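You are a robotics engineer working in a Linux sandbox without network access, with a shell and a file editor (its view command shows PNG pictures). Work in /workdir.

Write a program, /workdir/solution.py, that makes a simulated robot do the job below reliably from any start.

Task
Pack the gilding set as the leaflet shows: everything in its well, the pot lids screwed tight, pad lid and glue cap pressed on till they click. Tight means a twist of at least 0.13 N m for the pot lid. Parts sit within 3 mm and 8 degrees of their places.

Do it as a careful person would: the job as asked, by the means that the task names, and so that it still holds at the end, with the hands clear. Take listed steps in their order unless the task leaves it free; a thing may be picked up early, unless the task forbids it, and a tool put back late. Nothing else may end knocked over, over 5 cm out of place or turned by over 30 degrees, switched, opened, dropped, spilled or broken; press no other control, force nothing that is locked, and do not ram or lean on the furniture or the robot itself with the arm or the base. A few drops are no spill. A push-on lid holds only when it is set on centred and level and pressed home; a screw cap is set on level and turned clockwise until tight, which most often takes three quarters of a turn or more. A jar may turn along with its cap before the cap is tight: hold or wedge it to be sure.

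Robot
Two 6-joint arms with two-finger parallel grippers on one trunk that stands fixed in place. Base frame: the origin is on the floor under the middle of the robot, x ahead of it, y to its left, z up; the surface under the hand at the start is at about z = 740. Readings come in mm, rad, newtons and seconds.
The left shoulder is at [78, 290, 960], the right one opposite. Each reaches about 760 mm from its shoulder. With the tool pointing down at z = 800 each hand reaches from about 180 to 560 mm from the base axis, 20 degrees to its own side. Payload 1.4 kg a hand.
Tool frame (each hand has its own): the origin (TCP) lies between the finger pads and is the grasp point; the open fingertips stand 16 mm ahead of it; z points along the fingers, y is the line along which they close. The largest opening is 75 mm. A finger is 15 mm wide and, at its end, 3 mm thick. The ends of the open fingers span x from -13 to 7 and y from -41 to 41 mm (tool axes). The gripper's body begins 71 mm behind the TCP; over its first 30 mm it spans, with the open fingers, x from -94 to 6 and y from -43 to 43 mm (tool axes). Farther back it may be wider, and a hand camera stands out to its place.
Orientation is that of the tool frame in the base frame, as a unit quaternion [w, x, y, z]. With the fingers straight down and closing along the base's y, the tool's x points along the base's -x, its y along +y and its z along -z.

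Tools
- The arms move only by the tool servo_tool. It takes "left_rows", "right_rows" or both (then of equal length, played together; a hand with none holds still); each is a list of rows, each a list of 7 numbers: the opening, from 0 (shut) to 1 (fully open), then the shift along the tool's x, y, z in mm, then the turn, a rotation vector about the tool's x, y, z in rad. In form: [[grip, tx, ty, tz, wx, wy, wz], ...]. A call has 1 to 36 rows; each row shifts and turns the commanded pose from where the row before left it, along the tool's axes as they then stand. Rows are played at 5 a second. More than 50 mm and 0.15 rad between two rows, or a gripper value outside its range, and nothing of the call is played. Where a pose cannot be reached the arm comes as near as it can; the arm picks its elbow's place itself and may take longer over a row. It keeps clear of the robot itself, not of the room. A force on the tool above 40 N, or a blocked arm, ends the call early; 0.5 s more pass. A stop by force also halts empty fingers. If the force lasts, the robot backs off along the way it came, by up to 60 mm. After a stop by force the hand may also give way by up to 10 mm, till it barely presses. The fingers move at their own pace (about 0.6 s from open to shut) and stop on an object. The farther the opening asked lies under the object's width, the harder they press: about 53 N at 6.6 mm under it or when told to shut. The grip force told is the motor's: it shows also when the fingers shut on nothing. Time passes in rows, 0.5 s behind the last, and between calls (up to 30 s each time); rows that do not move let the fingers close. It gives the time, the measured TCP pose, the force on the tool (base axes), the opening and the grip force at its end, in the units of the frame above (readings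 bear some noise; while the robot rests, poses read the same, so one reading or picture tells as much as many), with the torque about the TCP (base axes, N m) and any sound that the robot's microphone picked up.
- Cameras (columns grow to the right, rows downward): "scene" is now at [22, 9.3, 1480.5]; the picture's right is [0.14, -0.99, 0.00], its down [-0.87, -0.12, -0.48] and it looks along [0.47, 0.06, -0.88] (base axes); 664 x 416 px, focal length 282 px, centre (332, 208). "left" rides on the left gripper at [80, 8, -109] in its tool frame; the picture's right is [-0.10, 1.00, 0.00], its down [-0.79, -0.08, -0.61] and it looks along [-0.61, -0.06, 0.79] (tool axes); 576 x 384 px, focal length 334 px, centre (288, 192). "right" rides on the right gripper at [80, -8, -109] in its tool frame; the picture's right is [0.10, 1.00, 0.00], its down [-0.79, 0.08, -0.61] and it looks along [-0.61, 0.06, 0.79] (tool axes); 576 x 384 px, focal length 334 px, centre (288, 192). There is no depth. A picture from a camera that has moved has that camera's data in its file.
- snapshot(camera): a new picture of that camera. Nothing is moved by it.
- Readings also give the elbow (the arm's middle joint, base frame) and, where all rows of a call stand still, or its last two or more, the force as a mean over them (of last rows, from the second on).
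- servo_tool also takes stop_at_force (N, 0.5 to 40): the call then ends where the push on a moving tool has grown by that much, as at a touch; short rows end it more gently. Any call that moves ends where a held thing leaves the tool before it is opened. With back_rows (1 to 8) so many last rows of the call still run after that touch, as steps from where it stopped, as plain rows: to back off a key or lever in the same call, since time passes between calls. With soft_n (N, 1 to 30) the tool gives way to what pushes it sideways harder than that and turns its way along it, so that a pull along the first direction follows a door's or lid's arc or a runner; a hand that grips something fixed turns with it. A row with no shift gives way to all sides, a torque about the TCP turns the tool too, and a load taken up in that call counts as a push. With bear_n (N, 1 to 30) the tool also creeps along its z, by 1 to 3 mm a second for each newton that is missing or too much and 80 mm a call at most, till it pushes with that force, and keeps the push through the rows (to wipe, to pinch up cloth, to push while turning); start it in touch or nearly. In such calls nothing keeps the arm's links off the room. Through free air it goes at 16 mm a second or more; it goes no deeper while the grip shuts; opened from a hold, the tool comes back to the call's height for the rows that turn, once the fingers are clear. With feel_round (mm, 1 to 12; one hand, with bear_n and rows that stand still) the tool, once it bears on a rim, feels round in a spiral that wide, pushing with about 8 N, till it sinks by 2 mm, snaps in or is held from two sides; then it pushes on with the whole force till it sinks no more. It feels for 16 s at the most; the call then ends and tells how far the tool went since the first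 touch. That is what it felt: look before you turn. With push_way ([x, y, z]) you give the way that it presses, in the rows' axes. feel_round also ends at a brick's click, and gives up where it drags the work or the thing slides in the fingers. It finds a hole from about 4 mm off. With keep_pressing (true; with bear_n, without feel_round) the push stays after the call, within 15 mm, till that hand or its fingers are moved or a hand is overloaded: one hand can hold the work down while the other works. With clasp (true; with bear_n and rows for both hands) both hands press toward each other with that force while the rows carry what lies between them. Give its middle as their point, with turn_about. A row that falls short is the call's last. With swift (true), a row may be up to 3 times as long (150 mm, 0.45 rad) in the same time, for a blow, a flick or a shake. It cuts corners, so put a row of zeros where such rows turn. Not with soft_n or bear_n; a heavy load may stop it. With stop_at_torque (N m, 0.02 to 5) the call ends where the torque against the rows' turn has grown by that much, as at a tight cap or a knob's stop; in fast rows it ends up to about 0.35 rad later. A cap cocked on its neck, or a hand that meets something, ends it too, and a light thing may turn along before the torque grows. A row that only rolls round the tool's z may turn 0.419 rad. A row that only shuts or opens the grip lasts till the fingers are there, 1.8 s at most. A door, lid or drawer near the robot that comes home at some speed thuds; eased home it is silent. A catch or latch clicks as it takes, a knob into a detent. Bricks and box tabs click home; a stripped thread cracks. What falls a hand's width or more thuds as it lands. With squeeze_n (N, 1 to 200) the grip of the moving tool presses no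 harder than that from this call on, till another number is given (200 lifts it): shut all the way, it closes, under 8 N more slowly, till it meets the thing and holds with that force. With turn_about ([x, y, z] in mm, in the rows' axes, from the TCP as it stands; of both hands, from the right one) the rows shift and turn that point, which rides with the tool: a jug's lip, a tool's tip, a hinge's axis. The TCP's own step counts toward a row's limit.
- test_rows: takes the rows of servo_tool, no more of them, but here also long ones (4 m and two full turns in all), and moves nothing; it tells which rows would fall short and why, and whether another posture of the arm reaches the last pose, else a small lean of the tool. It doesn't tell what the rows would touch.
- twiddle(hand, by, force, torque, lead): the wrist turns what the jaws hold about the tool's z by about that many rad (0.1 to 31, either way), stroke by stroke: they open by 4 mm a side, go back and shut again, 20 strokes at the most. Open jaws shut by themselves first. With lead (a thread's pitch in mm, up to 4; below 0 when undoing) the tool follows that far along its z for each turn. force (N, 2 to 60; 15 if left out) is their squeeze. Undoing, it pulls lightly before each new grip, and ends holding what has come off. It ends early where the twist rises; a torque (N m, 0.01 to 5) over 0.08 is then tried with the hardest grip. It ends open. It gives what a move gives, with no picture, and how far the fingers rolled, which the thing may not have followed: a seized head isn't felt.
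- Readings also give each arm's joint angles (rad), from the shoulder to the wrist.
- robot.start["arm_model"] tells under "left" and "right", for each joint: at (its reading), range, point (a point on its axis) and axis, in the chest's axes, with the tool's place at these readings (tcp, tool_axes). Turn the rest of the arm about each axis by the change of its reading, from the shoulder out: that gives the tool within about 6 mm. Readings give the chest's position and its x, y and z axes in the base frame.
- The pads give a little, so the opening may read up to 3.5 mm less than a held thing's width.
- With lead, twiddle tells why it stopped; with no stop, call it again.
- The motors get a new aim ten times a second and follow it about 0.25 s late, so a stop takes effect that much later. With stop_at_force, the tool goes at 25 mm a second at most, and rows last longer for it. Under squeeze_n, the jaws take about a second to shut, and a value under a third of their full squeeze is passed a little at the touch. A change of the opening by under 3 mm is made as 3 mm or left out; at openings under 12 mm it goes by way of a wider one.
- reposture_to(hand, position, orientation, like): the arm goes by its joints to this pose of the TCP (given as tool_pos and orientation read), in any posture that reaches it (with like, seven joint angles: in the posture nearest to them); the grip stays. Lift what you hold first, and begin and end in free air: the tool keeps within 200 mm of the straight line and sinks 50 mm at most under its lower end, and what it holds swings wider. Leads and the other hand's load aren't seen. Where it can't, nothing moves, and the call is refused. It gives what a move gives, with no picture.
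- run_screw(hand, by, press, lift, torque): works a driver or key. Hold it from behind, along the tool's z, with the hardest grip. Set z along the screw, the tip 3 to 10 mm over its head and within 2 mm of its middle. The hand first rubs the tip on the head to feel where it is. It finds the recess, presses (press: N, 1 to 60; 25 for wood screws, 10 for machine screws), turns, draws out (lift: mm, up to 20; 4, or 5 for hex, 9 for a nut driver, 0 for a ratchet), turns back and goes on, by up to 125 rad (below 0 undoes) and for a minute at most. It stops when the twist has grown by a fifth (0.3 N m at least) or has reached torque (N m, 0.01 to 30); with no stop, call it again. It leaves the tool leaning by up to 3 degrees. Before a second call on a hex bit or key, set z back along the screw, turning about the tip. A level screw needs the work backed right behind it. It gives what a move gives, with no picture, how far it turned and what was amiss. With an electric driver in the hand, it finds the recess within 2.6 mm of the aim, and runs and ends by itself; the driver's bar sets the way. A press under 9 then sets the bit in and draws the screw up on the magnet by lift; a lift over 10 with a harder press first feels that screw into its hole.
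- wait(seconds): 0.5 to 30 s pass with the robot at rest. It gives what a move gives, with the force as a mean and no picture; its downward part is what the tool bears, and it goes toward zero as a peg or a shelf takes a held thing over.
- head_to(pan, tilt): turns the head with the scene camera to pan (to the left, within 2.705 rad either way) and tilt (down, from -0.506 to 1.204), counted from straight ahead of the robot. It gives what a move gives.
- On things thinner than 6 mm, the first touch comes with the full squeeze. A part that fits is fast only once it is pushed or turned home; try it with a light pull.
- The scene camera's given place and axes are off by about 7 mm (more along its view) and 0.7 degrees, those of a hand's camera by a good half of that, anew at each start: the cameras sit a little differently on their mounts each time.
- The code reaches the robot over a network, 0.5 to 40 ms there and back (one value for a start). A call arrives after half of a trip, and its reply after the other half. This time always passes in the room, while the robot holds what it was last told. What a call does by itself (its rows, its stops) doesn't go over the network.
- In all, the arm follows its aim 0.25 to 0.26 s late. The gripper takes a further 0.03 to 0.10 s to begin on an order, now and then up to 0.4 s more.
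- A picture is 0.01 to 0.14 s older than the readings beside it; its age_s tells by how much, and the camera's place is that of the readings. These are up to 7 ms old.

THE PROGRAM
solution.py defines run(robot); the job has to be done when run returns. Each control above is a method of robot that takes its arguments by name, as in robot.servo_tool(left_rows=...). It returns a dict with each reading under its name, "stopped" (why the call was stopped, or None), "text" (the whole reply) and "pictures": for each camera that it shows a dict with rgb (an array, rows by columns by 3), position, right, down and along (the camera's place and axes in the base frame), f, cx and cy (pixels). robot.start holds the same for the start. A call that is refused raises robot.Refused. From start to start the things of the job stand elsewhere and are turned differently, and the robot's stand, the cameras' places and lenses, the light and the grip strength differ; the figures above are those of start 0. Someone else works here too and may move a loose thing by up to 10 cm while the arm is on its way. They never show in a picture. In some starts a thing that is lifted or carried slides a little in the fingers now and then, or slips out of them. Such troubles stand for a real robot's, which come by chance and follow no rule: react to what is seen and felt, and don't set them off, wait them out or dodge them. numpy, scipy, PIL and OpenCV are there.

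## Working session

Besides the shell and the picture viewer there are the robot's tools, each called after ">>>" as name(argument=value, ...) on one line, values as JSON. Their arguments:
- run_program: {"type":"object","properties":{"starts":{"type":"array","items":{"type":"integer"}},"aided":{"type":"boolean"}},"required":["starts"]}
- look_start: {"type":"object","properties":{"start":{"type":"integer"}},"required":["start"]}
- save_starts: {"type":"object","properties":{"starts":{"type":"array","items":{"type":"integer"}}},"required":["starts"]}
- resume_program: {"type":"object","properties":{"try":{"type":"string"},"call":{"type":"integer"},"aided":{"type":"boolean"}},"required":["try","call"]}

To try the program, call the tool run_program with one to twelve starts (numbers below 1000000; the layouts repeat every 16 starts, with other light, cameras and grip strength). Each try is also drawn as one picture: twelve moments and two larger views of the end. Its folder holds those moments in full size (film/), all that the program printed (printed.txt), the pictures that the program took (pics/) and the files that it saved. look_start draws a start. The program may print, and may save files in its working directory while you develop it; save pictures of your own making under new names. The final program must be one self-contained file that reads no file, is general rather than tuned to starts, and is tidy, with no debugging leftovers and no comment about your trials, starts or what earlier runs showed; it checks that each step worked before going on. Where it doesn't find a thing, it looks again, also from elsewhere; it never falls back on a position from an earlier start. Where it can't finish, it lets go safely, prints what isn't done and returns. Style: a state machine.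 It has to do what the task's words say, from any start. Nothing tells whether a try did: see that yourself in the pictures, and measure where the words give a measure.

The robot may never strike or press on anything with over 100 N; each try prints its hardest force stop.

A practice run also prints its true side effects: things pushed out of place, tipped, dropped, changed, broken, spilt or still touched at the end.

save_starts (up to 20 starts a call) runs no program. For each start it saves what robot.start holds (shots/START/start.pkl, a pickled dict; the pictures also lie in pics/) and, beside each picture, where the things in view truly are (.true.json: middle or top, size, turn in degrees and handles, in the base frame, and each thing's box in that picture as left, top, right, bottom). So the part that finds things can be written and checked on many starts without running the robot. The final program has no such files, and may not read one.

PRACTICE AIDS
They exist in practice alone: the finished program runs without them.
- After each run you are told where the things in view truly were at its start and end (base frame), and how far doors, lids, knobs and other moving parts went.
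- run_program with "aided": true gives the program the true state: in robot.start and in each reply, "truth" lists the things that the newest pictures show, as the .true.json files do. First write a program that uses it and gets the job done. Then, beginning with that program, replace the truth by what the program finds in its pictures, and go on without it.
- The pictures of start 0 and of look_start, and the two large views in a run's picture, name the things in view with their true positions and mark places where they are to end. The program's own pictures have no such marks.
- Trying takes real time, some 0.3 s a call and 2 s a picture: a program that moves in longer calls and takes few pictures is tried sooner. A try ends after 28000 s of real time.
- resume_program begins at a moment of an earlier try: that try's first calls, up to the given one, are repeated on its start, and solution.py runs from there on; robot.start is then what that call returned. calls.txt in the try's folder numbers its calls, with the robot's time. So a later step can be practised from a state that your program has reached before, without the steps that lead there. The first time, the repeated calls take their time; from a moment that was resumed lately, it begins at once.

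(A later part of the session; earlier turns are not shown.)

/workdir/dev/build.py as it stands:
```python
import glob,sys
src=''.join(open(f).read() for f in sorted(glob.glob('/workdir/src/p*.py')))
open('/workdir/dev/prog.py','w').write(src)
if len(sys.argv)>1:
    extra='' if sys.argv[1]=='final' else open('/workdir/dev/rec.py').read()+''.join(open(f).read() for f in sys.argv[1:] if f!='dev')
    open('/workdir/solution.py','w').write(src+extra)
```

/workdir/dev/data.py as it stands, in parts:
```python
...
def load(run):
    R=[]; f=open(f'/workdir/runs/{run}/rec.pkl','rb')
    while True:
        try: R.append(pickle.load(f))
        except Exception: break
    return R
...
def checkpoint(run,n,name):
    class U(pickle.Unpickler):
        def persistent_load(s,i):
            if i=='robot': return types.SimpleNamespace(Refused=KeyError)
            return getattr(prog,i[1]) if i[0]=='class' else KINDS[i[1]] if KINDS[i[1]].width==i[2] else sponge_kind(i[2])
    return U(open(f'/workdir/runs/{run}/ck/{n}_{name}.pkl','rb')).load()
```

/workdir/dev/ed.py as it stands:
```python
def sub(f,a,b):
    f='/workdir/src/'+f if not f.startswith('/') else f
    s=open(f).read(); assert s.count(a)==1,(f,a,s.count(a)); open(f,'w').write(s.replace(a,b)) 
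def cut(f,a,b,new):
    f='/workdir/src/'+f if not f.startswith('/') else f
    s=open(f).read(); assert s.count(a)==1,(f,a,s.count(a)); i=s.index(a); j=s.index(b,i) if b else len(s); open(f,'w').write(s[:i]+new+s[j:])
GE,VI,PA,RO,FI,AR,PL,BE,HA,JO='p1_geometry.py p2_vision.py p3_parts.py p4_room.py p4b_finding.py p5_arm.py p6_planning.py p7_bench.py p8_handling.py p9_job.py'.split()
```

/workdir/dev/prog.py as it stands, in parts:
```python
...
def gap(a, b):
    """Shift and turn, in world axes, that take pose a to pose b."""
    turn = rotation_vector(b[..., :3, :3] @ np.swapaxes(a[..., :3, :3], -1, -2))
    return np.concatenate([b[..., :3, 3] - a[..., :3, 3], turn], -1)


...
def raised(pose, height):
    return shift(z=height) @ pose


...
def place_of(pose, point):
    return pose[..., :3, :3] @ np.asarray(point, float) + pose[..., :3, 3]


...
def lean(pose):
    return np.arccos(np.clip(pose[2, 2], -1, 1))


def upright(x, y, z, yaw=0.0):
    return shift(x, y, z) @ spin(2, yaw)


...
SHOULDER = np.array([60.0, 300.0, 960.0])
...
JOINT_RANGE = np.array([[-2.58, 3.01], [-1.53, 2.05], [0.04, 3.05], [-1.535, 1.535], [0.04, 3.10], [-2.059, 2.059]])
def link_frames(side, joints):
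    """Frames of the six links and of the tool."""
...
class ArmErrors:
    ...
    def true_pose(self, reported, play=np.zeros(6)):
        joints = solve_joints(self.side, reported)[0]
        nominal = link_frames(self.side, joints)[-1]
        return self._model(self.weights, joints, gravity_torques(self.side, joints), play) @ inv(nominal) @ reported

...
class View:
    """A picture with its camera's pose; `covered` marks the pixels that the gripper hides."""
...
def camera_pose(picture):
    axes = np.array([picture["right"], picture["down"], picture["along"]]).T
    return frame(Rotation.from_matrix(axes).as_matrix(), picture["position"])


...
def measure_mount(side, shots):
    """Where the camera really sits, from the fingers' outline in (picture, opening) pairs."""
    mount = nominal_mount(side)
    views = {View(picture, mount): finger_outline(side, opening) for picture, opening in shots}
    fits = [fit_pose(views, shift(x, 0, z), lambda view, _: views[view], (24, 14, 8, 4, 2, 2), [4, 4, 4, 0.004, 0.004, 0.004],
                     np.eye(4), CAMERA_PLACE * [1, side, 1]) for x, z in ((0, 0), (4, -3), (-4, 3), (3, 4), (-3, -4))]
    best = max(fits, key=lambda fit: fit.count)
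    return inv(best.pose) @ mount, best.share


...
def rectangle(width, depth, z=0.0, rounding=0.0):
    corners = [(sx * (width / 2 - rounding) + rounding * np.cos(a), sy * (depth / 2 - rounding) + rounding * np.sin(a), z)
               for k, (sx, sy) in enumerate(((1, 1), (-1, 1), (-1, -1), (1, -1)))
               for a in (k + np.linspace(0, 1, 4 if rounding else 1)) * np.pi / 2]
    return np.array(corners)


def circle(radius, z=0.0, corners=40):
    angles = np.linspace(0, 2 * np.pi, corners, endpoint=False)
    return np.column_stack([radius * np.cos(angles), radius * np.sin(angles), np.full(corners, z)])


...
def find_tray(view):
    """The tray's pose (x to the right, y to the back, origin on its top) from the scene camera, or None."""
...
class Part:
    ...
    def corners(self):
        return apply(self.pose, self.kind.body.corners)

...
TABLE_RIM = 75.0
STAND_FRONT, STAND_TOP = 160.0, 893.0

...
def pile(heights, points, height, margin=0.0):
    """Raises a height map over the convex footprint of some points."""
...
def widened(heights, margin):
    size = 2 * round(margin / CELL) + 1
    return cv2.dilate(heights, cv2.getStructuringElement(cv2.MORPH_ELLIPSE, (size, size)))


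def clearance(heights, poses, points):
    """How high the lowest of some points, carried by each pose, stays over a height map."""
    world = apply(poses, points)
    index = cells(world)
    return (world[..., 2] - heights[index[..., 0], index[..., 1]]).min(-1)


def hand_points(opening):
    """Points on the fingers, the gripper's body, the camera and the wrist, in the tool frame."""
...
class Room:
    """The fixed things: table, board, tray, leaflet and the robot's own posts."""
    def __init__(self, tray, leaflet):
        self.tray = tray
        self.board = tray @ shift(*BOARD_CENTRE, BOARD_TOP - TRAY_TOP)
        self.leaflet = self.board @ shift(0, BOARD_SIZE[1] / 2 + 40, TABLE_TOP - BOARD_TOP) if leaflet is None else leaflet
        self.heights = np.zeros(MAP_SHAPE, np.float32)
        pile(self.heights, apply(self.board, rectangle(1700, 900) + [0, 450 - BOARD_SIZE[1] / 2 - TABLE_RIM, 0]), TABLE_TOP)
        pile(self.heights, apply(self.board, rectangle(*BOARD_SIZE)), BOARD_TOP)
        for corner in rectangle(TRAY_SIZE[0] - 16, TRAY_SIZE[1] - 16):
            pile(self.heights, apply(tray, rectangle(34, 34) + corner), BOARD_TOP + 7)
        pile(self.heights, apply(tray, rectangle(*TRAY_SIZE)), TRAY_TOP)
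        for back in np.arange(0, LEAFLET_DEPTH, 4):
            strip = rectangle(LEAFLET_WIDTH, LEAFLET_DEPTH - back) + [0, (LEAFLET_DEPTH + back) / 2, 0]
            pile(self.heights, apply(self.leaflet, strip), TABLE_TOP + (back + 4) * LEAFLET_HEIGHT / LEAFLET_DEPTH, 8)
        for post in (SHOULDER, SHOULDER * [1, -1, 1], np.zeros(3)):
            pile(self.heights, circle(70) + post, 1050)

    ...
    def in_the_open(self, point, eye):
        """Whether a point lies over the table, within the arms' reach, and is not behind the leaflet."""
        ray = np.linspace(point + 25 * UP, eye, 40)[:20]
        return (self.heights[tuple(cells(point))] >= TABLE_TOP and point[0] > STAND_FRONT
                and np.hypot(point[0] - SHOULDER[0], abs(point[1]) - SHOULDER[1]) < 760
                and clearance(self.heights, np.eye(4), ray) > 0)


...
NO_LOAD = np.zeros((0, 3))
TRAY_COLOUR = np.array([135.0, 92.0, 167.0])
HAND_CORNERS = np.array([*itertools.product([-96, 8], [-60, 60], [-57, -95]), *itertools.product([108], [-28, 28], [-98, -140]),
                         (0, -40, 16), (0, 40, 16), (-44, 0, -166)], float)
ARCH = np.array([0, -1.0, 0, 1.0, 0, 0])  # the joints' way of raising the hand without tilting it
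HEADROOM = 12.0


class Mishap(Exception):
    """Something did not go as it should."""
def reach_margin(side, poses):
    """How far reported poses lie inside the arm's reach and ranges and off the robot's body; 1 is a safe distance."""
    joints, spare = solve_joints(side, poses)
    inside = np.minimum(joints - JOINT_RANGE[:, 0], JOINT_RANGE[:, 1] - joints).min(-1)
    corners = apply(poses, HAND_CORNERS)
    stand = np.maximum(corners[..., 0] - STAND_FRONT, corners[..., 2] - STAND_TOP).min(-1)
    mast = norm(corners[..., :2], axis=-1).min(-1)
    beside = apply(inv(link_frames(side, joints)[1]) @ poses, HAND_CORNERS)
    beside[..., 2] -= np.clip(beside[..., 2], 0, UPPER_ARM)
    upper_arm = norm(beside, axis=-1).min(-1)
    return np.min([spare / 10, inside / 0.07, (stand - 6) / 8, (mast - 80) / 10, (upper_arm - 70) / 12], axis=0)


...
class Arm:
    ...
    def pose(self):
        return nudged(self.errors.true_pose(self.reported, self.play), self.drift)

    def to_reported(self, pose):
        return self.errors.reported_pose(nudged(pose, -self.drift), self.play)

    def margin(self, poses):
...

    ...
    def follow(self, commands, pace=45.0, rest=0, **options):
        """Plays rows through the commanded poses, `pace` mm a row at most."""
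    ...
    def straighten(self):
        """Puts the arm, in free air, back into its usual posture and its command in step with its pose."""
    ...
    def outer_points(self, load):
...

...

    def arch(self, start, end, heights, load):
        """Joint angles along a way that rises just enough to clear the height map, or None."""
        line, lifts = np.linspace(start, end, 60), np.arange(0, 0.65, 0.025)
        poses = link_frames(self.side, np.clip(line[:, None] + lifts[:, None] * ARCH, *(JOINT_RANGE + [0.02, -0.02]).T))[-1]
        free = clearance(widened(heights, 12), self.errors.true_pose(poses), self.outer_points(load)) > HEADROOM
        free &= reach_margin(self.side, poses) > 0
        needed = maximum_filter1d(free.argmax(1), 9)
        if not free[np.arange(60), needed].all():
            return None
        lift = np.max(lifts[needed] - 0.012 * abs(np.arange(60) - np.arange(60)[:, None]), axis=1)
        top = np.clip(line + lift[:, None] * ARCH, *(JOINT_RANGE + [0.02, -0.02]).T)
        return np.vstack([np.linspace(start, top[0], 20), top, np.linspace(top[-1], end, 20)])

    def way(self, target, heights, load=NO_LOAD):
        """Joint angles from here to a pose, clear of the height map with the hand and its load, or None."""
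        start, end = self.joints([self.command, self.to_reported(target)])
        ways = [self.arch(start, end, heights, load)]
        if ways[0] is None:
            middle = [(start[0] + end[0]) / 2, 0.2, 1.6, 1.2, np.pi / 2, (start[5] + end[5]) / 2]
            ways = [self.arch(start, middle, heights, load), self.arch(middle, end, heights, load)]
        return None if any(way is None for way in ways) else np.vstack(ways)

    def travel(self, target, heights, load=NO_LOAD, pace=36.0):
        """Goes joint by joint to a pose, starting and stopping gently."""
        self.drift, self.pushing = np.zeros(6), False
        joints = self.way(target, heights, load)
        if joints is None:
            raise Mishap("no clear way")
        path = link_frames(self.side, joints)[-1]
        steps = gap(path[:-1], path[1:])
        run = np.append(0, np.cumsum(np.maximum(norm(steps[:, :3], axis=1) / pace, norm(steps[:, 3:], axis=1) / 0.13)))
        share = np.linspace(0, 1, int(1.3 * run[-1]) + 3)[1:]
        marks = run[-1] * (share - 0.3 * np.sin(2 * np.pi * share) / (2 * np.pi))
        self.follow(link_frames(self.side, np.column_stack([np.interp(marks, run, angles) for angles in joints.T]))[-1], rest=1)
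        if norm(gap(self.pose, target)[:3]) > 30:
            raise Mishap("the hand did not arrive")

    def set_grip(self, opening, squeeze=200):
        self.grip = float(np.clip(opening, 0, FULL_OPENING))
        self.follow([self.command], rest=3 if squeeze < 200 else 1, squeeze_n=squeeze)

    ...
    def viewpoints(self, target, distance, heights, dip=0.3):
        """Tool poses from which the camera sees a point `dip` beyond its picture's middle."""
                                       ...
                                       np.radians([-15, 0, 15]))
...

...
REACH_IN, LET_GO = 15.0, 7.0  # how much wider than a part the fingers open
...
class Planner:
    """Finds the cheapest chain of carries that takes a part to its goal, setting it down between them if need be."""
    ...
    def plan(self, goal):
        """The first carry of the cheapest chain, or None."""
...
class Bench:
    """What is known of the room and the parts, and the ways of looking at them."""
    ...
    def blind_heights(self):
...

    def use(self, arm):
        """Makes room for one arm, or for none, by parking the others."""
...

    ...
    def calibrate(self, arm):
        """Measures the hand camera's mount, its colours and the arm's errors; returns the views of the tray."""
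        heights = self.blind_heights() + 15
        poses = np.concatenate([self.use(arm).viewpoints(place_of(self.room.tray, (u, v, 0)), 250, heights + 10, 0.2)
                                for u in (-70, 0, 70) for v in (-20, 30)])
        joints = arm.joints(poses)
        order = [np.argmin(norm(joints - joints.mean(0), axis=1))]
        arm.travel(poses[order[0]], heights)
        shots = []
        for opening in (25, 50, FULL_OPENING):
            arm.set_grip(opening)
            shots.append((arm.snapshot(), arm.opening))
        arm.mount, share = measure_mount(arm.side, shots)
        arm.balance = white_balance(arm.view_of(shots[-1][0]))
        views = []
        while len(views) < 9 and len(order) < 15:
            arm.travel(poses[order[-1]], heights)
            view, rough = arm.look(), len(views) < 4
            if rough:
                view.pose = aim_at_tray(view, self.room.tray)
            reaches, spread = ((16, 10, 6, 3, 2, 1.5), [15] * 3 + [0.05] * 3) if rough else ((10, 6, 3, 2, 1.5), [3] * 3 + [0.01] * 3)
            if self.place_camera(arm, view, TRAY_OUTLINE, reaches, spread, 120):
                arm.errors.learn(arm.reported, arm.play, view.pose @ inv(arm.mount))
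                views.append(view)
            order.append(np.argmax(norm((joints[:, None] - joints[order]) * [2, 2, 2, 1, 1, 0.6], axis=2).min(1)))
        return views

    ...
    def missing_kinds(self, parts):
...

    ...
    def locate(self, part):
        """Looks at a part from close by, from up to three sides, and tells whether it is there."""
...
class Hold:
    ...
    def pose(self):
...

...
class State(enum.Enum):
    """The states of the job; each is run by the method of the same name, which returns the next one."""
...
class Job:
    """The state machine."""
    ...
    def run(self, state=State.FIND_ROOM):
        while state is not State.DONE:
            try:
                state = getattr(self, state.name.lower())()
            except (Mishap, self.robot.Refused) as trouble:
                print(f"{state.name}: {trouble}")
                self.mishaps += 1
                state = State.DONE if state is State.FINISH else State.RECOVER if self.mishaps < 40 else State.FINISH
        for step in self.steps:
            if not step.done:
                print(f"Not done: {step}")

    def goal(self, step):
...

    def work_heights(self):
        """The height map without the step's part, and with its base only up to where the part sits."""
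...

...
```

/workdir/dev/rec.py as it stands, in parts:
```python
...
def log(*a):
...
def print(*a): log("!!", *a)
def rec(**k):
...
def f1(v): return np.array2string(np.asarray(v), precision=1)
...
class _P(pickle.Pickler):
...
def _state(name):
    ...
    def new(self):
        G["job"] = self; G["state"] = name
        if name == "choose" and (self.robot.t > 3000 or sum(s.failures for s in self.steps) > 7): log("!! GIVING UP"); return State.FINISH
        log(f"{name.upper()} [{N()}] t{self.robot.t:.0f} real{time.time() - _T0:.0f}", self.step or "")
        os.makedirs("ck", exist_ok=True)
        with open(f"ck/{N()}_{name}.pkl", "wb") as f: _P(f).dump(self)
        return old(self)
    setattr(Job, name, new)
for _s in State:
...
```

```bash
cd /workdir/dev; cat > /tmp/e.py <<'E'
from ed import *
sub(RO,"STAND_FRONT, STAND_TOP = 160.0, 893.0","STAND = np.array([160.0, 430.0, 857.0])  # the front, the side and the top of the plate that bears the arms")
sub(RO,"        for post in (SHOULDER","        pile(self.heights, rectangle(*2 * STAND[:2]), STAND[2])\n        for post in (SHOULDER")
sub(RO,"point[0] > STAND_FRONT","point[0] > STAND[0]")
cut(AR,"HAND_CORNERS = ","HEADROOM",'''HAND_CORNERS = np.array([*itertools.product([-96, 7], [-55, 55], [-50, -66]), *itertools.product([-92, 7], [-44, 44], [-106]),
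                         *itertools.product([100], [-26, 26], [-108, -135]), (0, -32, 16), (0, 32, 16), (-50, -45, -25), (-50, 45, -25),
                         *circle(36, -170, 4) + [-44, 0, 0]], float)
ARCHES = np.array([[0, -1.0, 0, 1.0, 0, 0], [0, 0, -1.0, 1.0, 0, 0]])  # the joints' ways of raising the hand without tilting it
''')
sub(AR,"    stand = np.maximum(corners[..., 0] - STAND_FRONT, corners[..., 2] - STAND_TOP).min(-1)\n","    stand = (abs(corners) - STAND).max(-1).min(-1)\n")
sub(AR,"(stand - 6) / 8","(stand - 3) / 7")
sub(AR,"(upper_arm - 70) / 12","(upper_arm - 60) / 12")
cut(AR,"    def arch(self","    def set_grip",'''    def arch(self, start, end, heights, load):
        """Joint angles along a way that rises just enough to clear the height map, or None."""
        line, lifts, roomy = np.linspace(start, end, 60), np.arange(0, 0.65, 0.025), widened(heights, 12)
        limits, points = (JOINT_RANGE + [0.02, -0.02]).T, self.outer_points(load)
        for upward in ARCHES:
            poses = link_frames(self.side, np.clip(line[:, None] + lifts[:, None] * upward, *limits))[-1]
            free = (clearance(roomy, self.errors.true_pose(poses), points) > HEADROOM) & (reach_margin(self.side, poses) > 0.3)
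            needed = maximum_filter1d(free.argmax(1), 9)
            lift = np.max(lifts[needed] - 0.012 * abs(np.arange(60) - np.arange(60)[:, None]), axis=1)
            top = np.clip(line + lift[:, None] * upward, *limits)
            joints = np.vstack([np.linspace(start, top[0], 20), top, np.linspace(top[-1], end, 20)])
            margins = reach_margin(self.side, link_frames(self.side, joints)[-1])
            if free[np.arange(60), needed].all() and margins.min() >= min(margins[0], margins[-1], 0.3) - 0.1:
                return joints
        return None

    def way(self, target, heights, load=NO_LOAD):
        """Joint angles from here to a pose, clear of the height map with the hand and its load, or None."""
        start, end = self.joints([self.command, self.to_reported(target)])
        ways = [self.arch(start, end, heights, load)]
        if ways[0] is None:
            middle = [(start[0] + end[0]) / 2, 0.2, 1.6, 1.2, np.pi / 2, (start[5] + end[5]) / 2]
            ways = [self.arch(start, middle, heights, load), self.arch(middle, end, heights, load)]
        return None if any(way is None for way in ways) else np.vstack(ways)

    def travel(self, target, heights, load=NO_LOAD, pace=36.0):
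        """Goes joint by joint to a pose, starting and stopping gently."""
        for _ in range(2):
            if norm(gap(self.command, self.reported) / MOST_LAG) > 1:
                self.straighten()
            self.drift, self.pushing = np.zeros(6), False
            joints = self.way(target, heights, load)
            if joints is None:
                raise Mishap("no clear way")
            path = link_frames(self.side, joints)[-1]
            steps = gap(path[:-1], path[1:])
            run = np.append(0, np.cumsum(np.maximum(norm(steps[:, :3], axis=1) / pace, norm(steps[:, 3:], axis=1) / 0.13)))
            share = np.linspace(0, 1, int(1.3 * run[-1]) + 3)[1:]
            marks = run[-1] * (share - 0.3 * np.sin(2 * np.pi * share) / (2 * np.pi))
            self.follow(link_frames(self.side, np.column_stack([np.interp(marks, run, angles) for angles in joints.T]))[-1], rest=1)
            if norm(gap(self.pose, target)[:3]) < 22:
                return
        raise Mishap("the hand did not arrive")

''')
sub(AR,"HEADROOM = 12.0\n","HEADROOM = 12.0\nMOST_LAG = np.array([16, 16, 20, 0.06, 0.06, 0.06])\n")
E
./py /tmp/e.py; python build.py; cat > /tmp/a.py <<'E'
from data import *
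B,F=pickle.load(open('body2.pkl','rb')); b1,f1=pickle.load(open('body.pkl','rb'))
for nm,Q in (('blocked',B[:,:6]),('free',F[:,:6]),('b1',b1),('f1',f1)):
    m=reach_margin(-1,link_frames(-1,Q)[-1]); print(nm,np.percentile(m,[0,1,5,25,50,75,95,99,100]))
for run,n in (('026_start22',94),('026_start20',180),('026_start33',970)):
    job=checkpoint(run,n+{94:2,180:6,970:9}[n],'choose'); b=job.bench; b.room=Room(b.room.tray,b.room.leaflet); step=job.step
    part=step.part; print(run,part.kind.name,part.middle,part.pose[:3,2],'leaflet',b.room.leaflet[:3,3], 'tray',b.room.tray[:3,3])
    pl=Planner(b.arms,b.room,job.work_heights(),part,b.random,0)
    poses=part.pose@pl.alike[:,None]@pl.grips; pts=hand_points(part.kind.width+REACH_IN)
    c0=(poses[...,2,2]<-.3)&(abs(poses[...,2,1])<.6); P=poses[c0]; cl=clearance(pl.heights,P,pts)
    print(len(P),(cl>.5).sum(),cl.max())
    for arm in b.arms:
        m=np.minimum(arm.margin(P),arm.margin(raised(P,60))); print(arm.hand,(m>1).sum(),((m>1)&(cl>.5)).sum(), 'best cl',cl[m>1].max() if (m>1).any() else None,'best m',m[cl>.5].max() if (cl>.5).any() else None)
    t=pl.plan(job.goal(step)); print(t and (t.arm.hand,t.final))
E
./py /tmp/a.py
```

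```text
blocked [-6.66 -4.34 -3.5  -1.59 -0.39  0.42  1.37  2.49  3.38]
free [-6.77 -3.25 -1.69 -0.    1.14  2.32  4.28  7.08 15.75]
b1 [-3.25 -3.14 -2.17 -0.57  0.35  0.92  1.75  2.28  2.57]
f1 [-4.38 -0.6   1.13  2.96  4.41  6.18  9.18 11.17 15.87]
026_start22 magenta pot [220.72 305.76 758.58] [-0.39  0.    0.92] leaflet [611.28 123.45 740.  ] tray [432.26 108.83 768.  ]
124 16 18.748287685060973
left 10 7 best cl 18.341593888315174 best m 3.0609200938827015
right 0 0 best cl None best m -13.505398019085897
('left', np.True_)
026_start20 green pot [214.79 186.95 758.15] [-1.    0.03 -0.02] leaflet [634.6  144.59 740.  ] tray [435.25 121.98 768.  ]
52 10 12.94679647635553
left 10 6 best cl 12.94679647635553 best m 4.943263192395457
right 2 2 best cl 12.94679647635553 best m 1.9717795131846685
('left', np.False_)
026_start33 cap [631.78 -54.83 748.05] [ 1.    0.09 -0.01] leaflet [709.93  50.45 740.  ] tray [496.04  12.82 768.  ]
126 3 5.011704969992593
left 3 0 best cl -26.55575148535854 best m -8.859724531781762
right 10 0 best cl -5.711043062103499 best m -1.3107156199759402
None
```

```bash
cd /workdir/dev; cat > /tmp/a.py <<'E'
from data import *
import types
s=pickle.load(open('/workdir/shots/0/start.pkl','rb')); robot=types.SimpleNamespace(start=s)
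for L in range(16):
    st=pickle.load(open(f'/workdir/shots/{L}/start.pkl','rb')); p=st['pictures']['scene']; v=View(p,camera_pose(p)); t=find_tray(v)
    print(L,None if t is None else t[:3,3].round(), end='; ')
print()
b=Bench(robot)
for x in (432,482,540):
  for y in (0,50,110,160):
    tray=upright(x,y,768,-np.pi/2); b.room=Room(tray,upright(x+210,y,740,-np.pi/2)); H=b.blind_heights()+25
    print(x,y,[[sum(len(arm.viewpoints(place_of(tray,(u,v,0)),d,H,.2)) for u in (-70,0,70) for v in (-20,30)) for d in (250,290,330,370)] for arm in b.arms])
E
./py /tmp/a.py
```

```text
0 [494.  63. 763.]; 1 [484.   1. 773.]; 2 [484. 108. 768.]; 3 None; 4 [429. 104. 756.]; 5 [523. 107. 765.]; 6 None; 7 None; 8 [435. 171. 764.]; 9 None; 10 [547. 106. 776.]; 11 [427. 105. 763.]; 12 [546.  11. 770.]; 13 None; 14 [431.  15. 782.]; 15 [431.  13. 763.]; 
432 0 [[172, 619, 686, 599], [172, 619, 686, 599]]
432 50 [[242, 711, 753, 632], [97, 479, 576, 545]]
432 110 [[291, 812, 832, 664], [36, 313, 442, 438]]
432 160 [[323, 878, 882, 699], [11, 192, 317, 338]]
482 0 [[80, 459, 566, 548], [80, 459, 566, 548]]
482 50 [[139, 552, 648, 607], [37, 333, 464, 467]]
482 110 [[207, 659, 724, 644], [10, 188, 324, 352]]
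482 160 [[250, 732, 763, 676], [2, 99, 216, 261]]
540 0 [[14, 259, 392, 418], [14, 259, 392, 418]]
540 50 [[30, 354, 489, 499], [3, 168, 295, 335]]
540 110 [[76, 457, 571, 567], [0, 75, 189, 237]]
540 160 [[111, 522, 621, 604], [0, 32, 119, 167]]
```

```bash
cd /workdir/dev; cat > /tmp/e.py <<'E'
from ed import *
cut(BE,"        poses = np.concatenate([self.use(arm).viewpoints(","        joints = arm.joints(poses)",'''        poses = np.zeros((0, 4, 4))
        for distance in (255, 290, 330, 370):
            if len(poses) < 150:
                poses = np.concatenate([poses, *(arm.viewpoints(place_of(self.room.tray, (u, v, 0)), distance, heights + 10, 0.2)
                                                 for u in (-70, 0, 70) for v in (-20, 30))])
        self.use(arm)
''')
sub(BE,"arm.mount, share = measure_mount(arm.side, shots)","arm.mount = measure_mount(arm.side, shots)")
sub(VI,"    return inv(best.pose) @ mount, best.share","    return inv(best.pose) @ mount")
sub(JO,"            except (Mishap, self.robot.Refused) as trouble:","            except Exception as trouble:  # whatever went wrong, the hand has to be made safe")
sub('/workdir/dev/rec.py',"        return old(self)\n","        try: return old(self)\n        except Exception as e:\n            if not isinstance(e, Mishap): import traceback; log('!! TRACE', traceback.format_exc())\n            raise\n")
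E
./py /tmp/e.py; cat > x_sv.py <<'E'
def _choose(self):
    b = self.bench
    for part in sorted(b.parts, key=lambda p: p.middle[1]):
        if lean(part.pose) > .1: log("LOCATE", part.kind.name, b.locate(part))
    for part in b.parts: log("   have", part.kind.name, f1(part.middle), f"{57.3*lean(part.pose):.0f} r{getattr(part,'rating',0):.2f}")
    log("MISSING", [k.name for k in b.missing_kinds(b.parts)], self.robot.t)
    with open("ck/0_final.pkl", "wb") as f: _P(f).dump(self)
    return State.FINISH
Job.choose = _choose
E
python build.py /workdir/dev/x_sv.py
```

```text
(no output)
```

>>> run_program(starts=[52,53,55,57,58,59,60,61,62,63], aided=true)

```text
start 52: the program ran to its end; ended at 304 s after 120 calls; force stops 0; side effects: none; picture: runs/028_start52/film.png
truly, at the start (base frame, mm): magenta flake pot middle [244.0, 346.0, 766.0], turned -84.0 degrees; gold flake pot middle [357.0, 400.0, 766.0], turned -90.0 degrees; blue flake pot middle [419.0, 450.0, 766.0], turned 32.0 degrees; green flake pot middle [212.0, 166.0, 758.0], turned 164.0 degrees; set sponge middle [523.0, -94.0, 763.0], turned -73.0 degrees; set sponge middle [297.0, -165.0, 763.0], turned -90.0 degrees; felt glue pad middle [308.0, 137.0, 760.0], turned 164.0 degrees; new star stamp middle [312.0, -255.0, 772.0], turned -21.0 degrees; new heart stamp middle [431.0, -213.0, 772.0], turned -17.0 degrees; tacky glue dropper middle [584.0, -216.0, 770.0], turned 162.0 degrees; stubby dusting brush middle [443.0, -316.0, 771.0], turned 112.0 degrees; pot lid middle [282.0, 400.0, 756.0], turned -90.0 degrees; pot lid middle [269.0, 259.0, 756.0], turned 101.0 degrees; pot lid middle [314.0, 485.0, 752.0], turned -39.0 degrees; glue pad lid middle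 [454.0, -161.0, 757.0], turned 77.0 degrees; dropper cap middle [532.0, -145.0, 759.0], turned -71.0 degrees
truly, at the end (base frame, mm): magenta flake pot middle [244.0, 346.0, 766.0], turned -84.0 degrees; gold flake pot middle [357.0, 400.0, 766.0], turned -90.0 degrees; blue flake pot middle [419.0, 450.0, 766.0], turned 32.0 degrees; green flake pot middle [212.0, 166.0, 758.0], turned 164.0 degrees; set sponge middle [523.0, -94.0, 763.0], turned -73.0 degrees; set sponge middle [297.0, -165.0, 763.0], turned -90.0 degrees; felt glue pad middle [308.0, 137.0, 760.0], turned 164.0 degrees; new star stamp middle [312.0, -255.0, 772.0], turned -21.0 degrees; new heart stamp middle [431.0, -213.0, 772.0], turned -17.0 degrees; tacky glue dropper middle [584.0, -216.0, 770.0], turned 162.0 degrees; stubby dusting brush middle [443.0, -316.0, 771.0], turned 112.0 degrees; pot lid middle [282.0, 400.0, 756.0], turned -90.0 degrees; pot lid middle [269.0, 259.0, 756.0], turned 101.0 degrees; pot lid middle [682.0, 406.0, 745.0], turned 159.0 degrees; pot lid middle [314.0, 485.0, 752.0], turned -39.0 degrees; glue pad lid middle [454.0, -161.0, 757.0], turned 77.0 degrees

start 53: the program ran to its end; ended at 263 s after 108 calls; force stops 0; side effects: none; picture: runs/028_start53/film.png
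truly, at the start (base frame, mm): magenta flake pot middle [329.0, 452.0, 762.0], turned 41.0 degrees; gold flake pot middle [457.0, 400.0, 766.0], turned -90.0 degrees; green flake pot middle [362.0, 241.0, 766.0], turned -120.0 degrees; set sponge middle [650.0, -64.0, 763.0], turned 20.0 degrees; set sponge middle [397.0, -165.0, 763.0], turned -90.0 degrees; felt glue pad middle [687.0, -159.0, 749.0], turned -17.0 degrees; new star stamp middle [420.0, -222.0, 772.0], turned -63.0 degrees; new heart stamp middle [555.0, -168.0, 772.0], turned -86.0 degrees; tacky glue dropper middle [639.0, 118.0, 781.0], turned 106.0 degrees; stubby dusting brush middle [368.0, -296.0, 771.0], turned 78.0 degrees; pot lid middle [448.0, 456.0, 756.0], turned 148.0 degrees; pot lid middle [337.0, 88.0, 755.0], turned -49.0 degrees; pot lid middle [328.0, 170.0, 752.0], turned 2.0 degrees; pot lid middle [537.0, 461.0, 756.0], turned -118.0 degrees; dropper cap middle [423.0, -79.0, 759.0], turned 109.0 degrees; gilding set project board middle [497.0, 100.0, 748.0], turned -90.0 degrees
truly, at the end (base frame, mm): magenta flake pot middle [329.0, 452.0, 762.0], turned 41.0 degrees; gold flake pot middle [457.0, 400.0, 766.0], turned -90.0 degrees; blue flake pot middle [650.0, 389.0, 766.0], turned 150.0 degrees; green flake pot middle [362.0, 241.0, 766.0], turned -120.0 degrees; set sponge middle [650.0, -64.0, 763.0], turned 20.0 degrees; set sponge middle [397.0, -165.0, 763.0], turned -90.0 degrees; felt glue pad middle [687.0, -159.0, 749.0], turned -17.0 degrees; new star stamp middle [420.0, -222.0, 772.0], turned -63.0 degrees; new heart stamp middle [555.0, -168.0, 772.0], turned -86.0 degrees; tacky glue dropper middle [639.0, 118.0, 781.0], turned 106.0 degrees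; stubby dusting brush middle [368.0, -296.0, 771.0], turned 78.0 degrees; pot lid middle [448.0, 456.0, 756.0], turned 148.0 degrees; pot lid middle [337.0, 88.0, 755.0], turned -49.0 degrees; pot lid middle [328.0, 170.0, 752.0], turned 2.0 degrees; pot lid middle [537.0, 461.0, 756.0], turned -118.0 degrees; glue pad lid middle [505.0, -214.0, 757.0], turned 101.0 degrees

start 55: the program ran to its end; ended at 245 s after 103 calls; force stops 0; side effects: none; picture: runs/028_start55/film.png
truly, at the start (base frame, mm): magenta flake pot middle [456.0, 492.0, 760.0], turned -80.0 degrees; gold flake pot middle [457.0, 400.0, 766.0], turned -90.0 degrees; set sponge middle [529.0, -319.0, 752.0], turned -145.0 degrees; set sponge middle [397.0, -165.0, 763.0], turned -90.0 degrees; felt glue pad middle [357.0, 0.0, 760.0], turned -7.0 degrees; new star stamp middle [426.0, -253.0, 772.0], turned 148.0 degrees; new heart stamp middle [497.0, -235.0, 772.0], turned -90.0 degrees; tacky glue dropper middle [675.0, -109.0, 770.0], turned 177.0 degrees; stubby dusting brush middle [439.0, -81.0, 782.0], turned -1.0 degrees; pot lid middle [395.0, 419.0, 756.0], turned 108.0 degrees; pot lid middle [331.0, 92.0, 752.0], turned 129.0 degrees; pot lid middle [648.0, 194.0, 756.0], turned -73.0 degrees; pot lid middle [358.0, 211.0, 756.0], turned -129.0 degrees; glue pad lid middle [547.0, -185.0, 757.0], turned -3.0 degrees; dropper cap middle [669.0, -33.0, 748.0], turned 169.0 degrees; gilding set project board middle [497.0, 100.0, 748.0], turned -90.0 degrees
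truly, at the end (base frame, mm): magenta flake pot middle [456.0, 492.0, 760.0], turned -80.0 degrees; gold flake pot middle [457.0, 400.0, 766.0], turned -90.0 degrees; blue flake pot middle [687.0, 440.0, 755.0], turned -150.0 degrees; green flake pot middle [599.0, 388.0, 766.0], turned 53.0 degrees; set sponge middle [529.0, -319.0, 752.0], turned -145.0 degrees; set sponge middle [397.0, -165.0, 763.0], turned -90.0 degrees; felt glue pad middle [357.0, 0.0, 760.0], turned -7.0 degrees; new star stamp middle [426.0, -253.0, 772.0], turned 148.0 degrees; new heart stamp middle [497.0, -235.0, 772.0], turned -90.0 degrees; tacky glue dropper middle [675.0, -109.0, 770.0], turned 177.0 degrees; stubby dusting brush middle [439.0, -81.0, 782.0], turned -1.0 degrees; pot lid middle [395.0, 419.0, 756.0], turned 108.0 degrees; pot lid middle [331.0, 92.0, 752.0], turned 129.0 degrees; pot lid middle [648.0, 194.0, 756.0], turned -73.0 degrees; pot lid middle [358.0, 211.0, 756.0], turned -129.0 degrees; dropper cap middle [669.0, -33.0, 748.0], turned 169.0 degrees

start 57: the program ran to its end; ended at 231 s after 104 calls; force stops 0; side effects: none; picture: runs/028_start57/film.png
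truly, at the start (base frame, mm): magenta flake pot middle [413.0, 333.0, 766.0], turned 140.0 degrees; gold flake pot middle [384.0, 419.0, 766.0], turned 102.0 degrees; blue flake pot middle [307.0, 490.0, 760.0], turned 100.0 degrees; green flake pot middle [581.0, 300.0, 766.0], turned -88.0 degrees; set sponge middle [582.0, -102.0, 763.0], turned -114.0 degrees; set sponge middle [336.0, -175.0, 763.0], turned -126.0 degrees; felt glue pad middle [304.0, -2.0, 760.0], turned -33.0 degrees; new star stamp middle [347.0, -235.0, 772.0], turned -90.0 degrees; new heart stamp middle [427.0, -237.0, 772.0], turned 93.0 degrees; tacky glue dropper middle [655.0, -145.0, 770.0], turned -19.0 degrees; stubby dusting brush middle [268.0, -93.0, 771.0], turned 20.0 degrees; pot lid middle [332.0, 400.0, 756.0], turned -90.0 degrees; pot lid middle [302.0, 261.0, 756.0], turned -146.0 degrees; pot lid middle [343.0, 160.0, 756.0], turned 144.0 degrees; pot lid middle [388.0, 484.0, 752.0], turned 120.0 degrees; glue pad lid middle [447.0, -180.0, 757.0], turned -90.0 degrees
truly, at the end (base frame, mm): magenta flake pot middle [413.0, 333.0, 766.0], turned 140.0 degrees; gold flake pot middle [384.0, 419.0, 766.0], turned 102.0 degrees; blue flake pot middle [307.0, 490.0, 760.0], turned 100.0 degrees; green flake pot middle [581.0, 300.0, 766.0], turned -88.0 degrees; set sponge middle [582.0, -102.0, 763.0], turned -114.0 degrees; set sponge middle [336.0, -175.0, 763.0], turned -126.0 degrees; felt glue pad middle [304.0, -2.0, 760.0], turned -33.0 degrees; new star stamp middle [347.0, -235.0, 772.0], turned -90.0 degrees; new heart stamp middle [427.0, -237.0, 772.0], turned 93.0 degrees; tacky glue dropper middle [655.0, -145.0, 770.0], turned -19.0 degrees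; stubby dusting brush middle [268.0, -93.0, 771.0], turned 20.0 degrees; pot lid middle [332.0, 400.0, 756.0], turned -90.0 degrees; pot lid middle [302.0, 261.0, 756.0], turned -146.0 degrees; pot lid middle [343.0, 160.0, 756.0], turned 144.0 degrees; pot lid middle [388.0, 484.0, 752.0], turned 120.0 degrees; glue pad lid middle [447.0, -180.0, 757.0], turned -90.0 degrees

start 58: the program ran to its end; ended at 241 s after 104 calls; force stops 0; side effects: none; picture: runs/028_start58/film.png
truly, at the start (base frame, mm): magenta flake pot middle [337.0, 497.0, 755.0], turned -57.0 degrees; gold flake pot middle [454.0, 449.0, 766.0], turned -111.0 degrees; blue flake pot middle [590.0, 294.0, 766.0], turned 81.0 degrees; green flake pot middle [547.0, 453.0, 766.0], turned 123.0 degrees; set sponge middle [321.0, -19.0, 752.0], turned 33.0 degrees; set sponge middle [420.0, -174.0, 763.0], turned -177.0 degrees; felt glue pad middle [538.0, -82.0, 760.0], turned -114.0 degrees; new star stamp middle [425.0, -242.0, 772.0], turned 158.0 degrees; new heart stamp middle [525.0, -256.0, 772.0], turned -39.0 degrees; tacky glue dropper middle [698.0, -173.0, 752.0], turned -90.0 degrees; stubby dusting brush middle [454.0, -313.0, 771.0], turned 48.0 degrees; pot lid middle [382.0, 400.0, 756.0], turned -90.0 degrees; pot lid middle [417.0, 158.0, 756.0], turned -76.0 degrees; pot lid middle [678.0, 357.0, 745.0], turned -19.0 degrees; pot lid middle [634.0, 478.0, 753.0], turned -109.0 degrees; glue pad lid middle [497.0, -180.0, 757.0], turned -90.0 degrees
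truly, at the end (base frame, mm): magenta flake pot middle [337.0, 497.0, 755.0], turned -57.0 degrees; gold flake pot middle [454.0, 449.0, 766.0], turned -111.0 degrees; blue flake pot middle [590.0, 294.0, 766.0], turned 81.0 degrees; green flake pot middle [547.0, 453.0, 766.0], turned 123.0 degrees; set sponge middle [321.0, -19.0, 752.0], turned 33.0 degrees; set sponge middle [420.0, -174.0, 763.0], turned -177.0 degrees; felt glue pad middle [538.0, -82.0, 760.0], turned -114.0 degrees; new star stamp middle [425.0, -242.0, 772.0], turned 158.0 degrees; new heart stamp middle [525.0, -256.0, 772.0], turned -39.0 degrees; tacky glue dropper middle [698.0, -173.0, 752.0], turned -90.0 degrees; stubby dusting brush middle [454.0, -313.0, 771.0], turned 48.0 degrees; pot lid middle [382.0, 400.0, 756.0], turned -90.0 degrees; pot lid middle [417.0, 158.0, 756.0], turned -76.0 degrees; pot lid middle [678.0, 357.0, 745.0], turned -19.0 degrees; pot lid middle [634.0, 478.0, 753.0], turned -109.0 degrees; glue pad lid middle [497.0, -180.0, 757.0], turned -90.0 degrees

start 59: the program ran to its end; ended at 247 s after 102 calls; force stops 0; side effects: none; picture: runs/028_start59/film.png
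truly, at the start (base frame, mm): magenta flake pot middle [407.0, 496.0, 755.0], turned -110.0 degrees; gold flake pot middle [371.0, 360.0, 766.0], turned -162.0 degrees; blue flake pot middle [493.0, 303.0, 766.0], turned -27.0 degrees; green flake pot middle [551.0, 435.0, 766.0], turned 178.0 degrees; set sponge middle [279.0, 71.0, 763.0], turned 156.0 degrees; set sponge middle [290.0, -217.0, 763.0], turned -8.0 degrees; felt glue pad middle [413.0, -325.0, 749.0], turned -78.0 degrees; new star stamp middle [357.0, -234.0, 772.0], turned -20.0 degrees; new heart stamp middle [404.0, -252.0, 772.0], turned -146.0 degrees; tacky glue dropper middle [541.0, 141.0, 781.0], turned -77.0 degrees; stubby dusting brush middle [346.0, -151.0, 782.0], turned -48.0 degrees; pot lid middle [340.0, 433.0, 756.0], turned -37.0 degrees; pot lid middle [265.0, 195.0, 756.0], turned -137.0 degrees; pot lid middle [206.0, 345.0, 745.0], turned 71.0 degrees; glue pad lid middle [445.0, -179.0, 757.0], turned 115.0 degrees; dropper cap middle [600.0, -27.0, 748.0], turned -165.0 degrees
truly, at the end (base frame, mm): magenta flake pot middle [407.0, 496.0, 755.0], turned -110.0 degrees; gold flake pot middle [371.0, 360.0, 766.0], turned -162.0 degrees; blue flake pot middle [493.0, 303.0, 766.0], turned -27.0 degrees; green flake pot middle [551.0, 435.0, 766.0], turned 178.0 degrees; set sponge middle [279.0, 71.0, 763.0], turned 156.0 degrees; set sponge middle [290.0, -217.0, 763.0], turned -8.0 degrees; felt glue pad middle [413.0, -325.0, 749.0], turned -78.0 degrees; new star stamp middle [357.0, -234.0, 772.0], turned -20.0 degrees; new heart stamp middle [404.0, -252.0, 772.0], turned -146.0 degrees; tacky glue dropper middle [541.0, 141.0, 781.0], turned -77.0 degrees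; stubby dusting brush middle [346.0, -151.0, 782.0], turned -48.0 degrees; pot lid middle [340.0, 433.0, 756.0], turned -37.0 degrees; pot lid middle [493.0, 457.0, 756.0], turned 125.0 degrees; pot lid middle [265.0, 195.0, 756.0], turned -137.0 degrees; pot lid middle [206.0, 345.0, 745.0], turned 71.0 degrees; glue pad lid middle [445.0, -179.0, 757.0], turned 115.0 degrees

start 60: the program ran to its end; ended at 269 s after 106 calls; force stops 0; side effects: none; picture: runs/028_start60/film.png
truly, at the start (base frame, mm): magenta flake pot middle [520.0, 296.0, 766.0], turned -141.0 degrees; gold flake pot middle [457.0, 300.0, 766.0], turned -90.0 degrees; blue flake pot middle [685.0, 318.0, 755.0], turned 11.0 degrees; green flake pot middle [343.0, 22.0, 766.0], turned -44.0 degrees; set sponge middle [630.0, -285.0, 763.0], turned -37.0 degrees; set sponge middle [430.0, -304.0, 763.0], turned 165.0 degrees; felt glue pad middle [461.0, -382.0, 756.0], turned -170.0 degrees; new star stamp middle [370.0, -303.0, 772.0], turned -156.0 degrees; new heart stamp middle [553.0, -260.0, 772.0], turned -55.0 degrees; tacky glue dropper middle [637.0, 26.0, 781.0], turned -118.0 degrees; stubby dusting brush middle [374.0, -398.0, 771.0], turned 155.0 degrees; pot lid middle [390.0, 267.0, 756.0], turned -55.0 degrees; pot lid middle [582.0, 186.0, 756.0], turned -164.0 degrees; pot lid middle [627.0, 414.0, 745.0], turned 117.0 degrees; pot lid middle [651.0, 81.0, 756.0], turned 11.0 degrees; dropper cap middle [405.0, -130.0, 759.0], turned 104.0 degrees
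truly, at the end (base frame, mm): magenta flake pot middle [520.0, 296.0, 766.0], turned -141.0 degrees; gold flake pot middle [457.0, 300.0, 766.0], turned -90.0 degrees; blue flake pot middle [685.0, 318.0, 755.0], turned 11.0 degrees; green flake pot middle [343.0, 22.0, 766.0], turned -44.0 degrees; set sponge middle [630.0, -285.0, 763.0], turned -37.0 degrees; set sponge middle [430.0, -304.0, 763.0], turned 165.0 degrees; felt glue pad middle [461.0, -382.0, 756.0], turned -170.0 degrees; new star stamp middle [370.0, -303.0, 772.0], turned -156.0 degrees; new heart stamp middle [553.0, -260.0, 772.0], turned -55.0 degrees; tacky glue dropper middle [637.0, 26.0, 781.0], turned -118.0 degrees; stubby dusting brush middle [374.0, -398.0, 771.0], turned 155.0 degrees; pot lid middle [390.0, 267.0, 756.0], turned -55.0 degrees; pot lid middle [582.0, 186.0, 756.0], turned -164.0 degrees; pot lid middle [627.0, 414.0, 745.0], turned 117.0 degrees; pot lid middle [651.0, 81.0, 756.0], turned 11.0 degrees; dropper cap middle [405.0, -130.0, 759.0], turned 104.0 degrees

start 61: the program ran to its end; ended at 262 s after 107 calls; force stops 0; side effects: none; picture: runs/028_start61/film.png
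truly, at the start (base frame, mm): magenta flake pot middle [508.0, 391.0, 760.0], turned 95.0 degrees; gold flake pot middle [457.0, 300.0, 766.0], turned -90.0 degrees; blue flake pot middle [427.0, 394.0, 760.0], turned -55.0 degrees; green flake pot middle [324.0, 77.0, 761.0], turned 120.0 degrees; set sponge middle [349.0, -317.0, 763.0], turned -92.0 degrees; set sponge middle [462.0, -272.0, 763.0], turned 116.0 degrees; felt glue pad middle [390.0, -165.0, 760.0], turned 6.0 degrees; new star stamp middle [414.0, -350.0, 772.0], turned 25.0 degrees; new heart stamp middle [531.0, -357.0, 772.0], turned -146.0 degrees; tacky glue dropper middle [318.0, -129.0, 770.0], turned -154.0 degrees; stubby dusting brush middle [554.0, -182.0, 782.0], turned -114.0 degrees; pot lid middle [386.0, 270.0, 756.0], turned 56.0 degrees; pot lid middle [489.0, 236.0, 756.0], turned -94.0 degrees; pot lid middle [651.0, 114.0, 756.0], turned -161.0 degrees; pot lid middle [620.0, 269.0, 756.0], turned -143.0 degrees; dropper cap middle [440.0, -172.0, 759.0], turned 98.0 degrees
truly, at the end (base frame, mm): magenta flake pot middle [508.0, 391.0, 760.0], turned 95.0 degrees; gold flake pot middle [457.0, 300.0, 766.0], turned -90.0 degrees; blue flake pot middle [427.0, 394.0, 760.0], turned -55.0 degrees; green flake pot middle [324.0, 77.0, 761.0], turned 120.0 degrees; set sponge middle [349.0, -317.0, 763.0], turned -92.0 degrees; set sponge middle [462.0, -272.0, 763.0], turned 116.0 degrees; felt glue pad middle [390.0, -165.0, 760.0], turned 6.0 degrees; new star stamp middle [414.0, -350.0, 772.0], turned 25.0 degrees; new heart stamp middle [531.0, -357.0, 772.0], turned -146.0 degrees; tacky glue dropper middle [318.0, -129.0, 770.0], turned -154.0 degrees; stubby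 dusting brush middle [554.0, -182.0, 782.0], turned -114.0 degrees; pot lid middle [386.0, 270.0, 756.0], turned 56.0 degrees; pot lid middle [489.0, 236.0, 756.0], turned -94.0 degrees; pot lid middle [651.0, 114.0, 756.0], turned -161.0 degrees; pot lid middle [620.0, 269.0, 756.0], turned -143.0 degrees; dropper cap middle [440.0, -172.0, 759.0], turned 98.0 degrees

start 62: the program ran to its end; ended at 283 s after 107 calls; force stops 0; side effects: none; picture: runs/028_start62/film.png
truly, at the start (base frame, mm): magenta flake pot middle [565.0, 94.0, 762.0], turned 28.0 degrees; gold flake pot middle [367.0, 339.0, 766.0], turned 27.0 degrees; blue flake pot middle [249.0, 385.0, 762.0], turned 49.0 degrees; green flake pot middle [247.0, 29.0, 766.0], turned -55.0 degrees; set sponge middle [548.0, -214.0, 763.0], turned -144.0 degrees; set sponge middle [297.0, -265.0, 763.0], turned -90.0 degrees; felt glue pad middle [455.0, -246.0, 760.0], turned 59.0 degrees; new star stamp middle [356.0, -341.0, 772.0], turned -134.0 degrees; new heart stamp middle [422.0, -346.0, 772.0], turned 141.0 degrees; tacky glue dropper middle [544.0, 36.0, 781.0], turned -79.0 degrees; stubby dusting brush middle [549.0, -388.0, 771.0], turned 76.0 degrees; pot lid middle [282.0, 300.0, 756.0], turned -90.0 degrees; pot lid middle [235.0, 205.0, 754.0], turned -111.0 degrees; pot lid middle [539.0, 305.0, 756.0], turned -161.0 degrees; pot lid middle [545.0, 186.0, 756.0], turned 105.0 degrees; glue pad lid middle [397.0, -280.0, 757.0], turned -90.0 degrees
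truly, at the end (base frame, mm): magenta flake pot middle [565.0, 94.0, 762.0], turned 28.0 degrees; gold flake pot middle [367.0, 339.0, 766.0], turned 27.0 degrees; blue flake pot middle [249.0, 385.0, 762.0], turned 49.0 degrees; green flake pot middle [247.0, 29.0, 766.0], turned -55.0 degrees; set sponge middle [548.0, -214.0, 763.0], turned -144.0 degrees; set sponge middle [297.0, -265.0, 763.0], turned -90.0 degrees; felt glue pad middle [455.0, -246.0, 760.0], turned 59.0 degrees; new star stamp middle [356.0, -341.0, 772.0], turned -134.0 degrees; new heart stamp middle [422.0, -346.0, 772.0], turned 141.0 degrees; tacky glue dropper middle [544.0, 36.0, 781.0], turned -79.0 degrees; stubby dusting brush middle [549.0, -388.0, 771.0], turned 76.0 degrees; pot lid middle [282.0, 300.0, 756.0], turned -90.0 degrees; pot lid middle [235.0, 205.0, 754.0], turned -111.0 degrees; pot lid middle [539.0, 305.0, 756.0], turned -161.0 degrees; pot lid middle [545.0, 186.0, 756.0], turned 105.0 degrees; glue pad lid middle [397.0, -280.0, 757.0], turned -90.0 degrees

start 63: the program ran to its end; ended at 288 s after 113 calls; force stops 0; side effects: none; picture: runs/028_start63/film.png
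truly, at the start (base frame, mm): magenta flake pot middle [547.0, 41.0, 766.0], turned -63.0 degrees; gold flake pot middle [373.0, 296.0, 766.0], turned -74.0 degrees; blue flake pot middle [243.0, 215.0, 766.0], turned -105.0 degrees; green flake pot middle [538.0, 393.0, 760.0], turned 155.0 degrees; set sponge middle [297.0, -96.0, 763.0], turned -172.0 degrees; set sponge middle [366.0, -289.0, 763.0], turned -106.0 degrees; felt glue pad middle [557.0, -87.0, 759.0], turned 67.0 degrees; new star stamp middle [308.0, -308.0, 772.0], turned 171.0 degrees; new heart stamp middle [397.0, -335.0, 772.0], turned -90.0 degrees; tacky glue dropper middle [219.0, -90.0, 770.0], turned 100.0 degrees; stubby dusting brush middle [417.0, -403.0, 771.0], turned -97.0 degrees; pot lid middle [294.0, 301.0, 756.0], turned 28.0 degrees; pot lid middle [342.0, 180.0, 756.0], turned -87.0 degrees; pot lid middle [236.0, 157.0, 754.0], turned 76.0 degrees; pot lid middle [412.0, 382.0, 752.0], turned -2.0 degrees; glue pad lid middle [447.0, -262.0, 757.0], turned -89.0 degrees
truly, at the end (base frame, mm): magenta flake pot middle [547.0, 41.0, 766.0], turned -63.0 degrees; gold flake pot middle [373.0, 296.0, 766.0], turned -74.0 degrees; blue flake pot middle [243.0, 215.0, 766.0], turned -105.0 degrees; green flake pot middle [538.0, 393.0, 760.0], turned 155.0 degrees; set sponge middle [297.0, -96.0, 763.0], turned -172.0 degrees; set sponge middle [366.0, -289.0, 763.0], turned -106.0 degrees; felt glue pad middle [557.0, -87.0, 759.0], turned 67.0 degrees; new star stamp middle [308.0, -308.0, 772.0], turned 171.0 degrees; new heart stamp middle [397.0, -335.0, 772.0], turned -90.0 degrees; tacky glue dropper middle [219.0, -90.0, 770.0], turned 100.0 degrees; stubby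 dusting brush middle [417.0, -403.0, 771.0], turned -97.0 degrees; pot lid middle [294.0, 301.0, 756.0], turned 28.0 degrees; pot lid middle [342.0, 180.0, 756.0], turned -87.0 degrees; pot lid middle [236.0, 157.0, 754.0], turned 76.0 degrees; pot lid middle [412.0, 382.0, 752.0], turned -2.0 degrees; glue pad lid middle [447.0, -262.0, 757.0], turned -89.0 degrees
```

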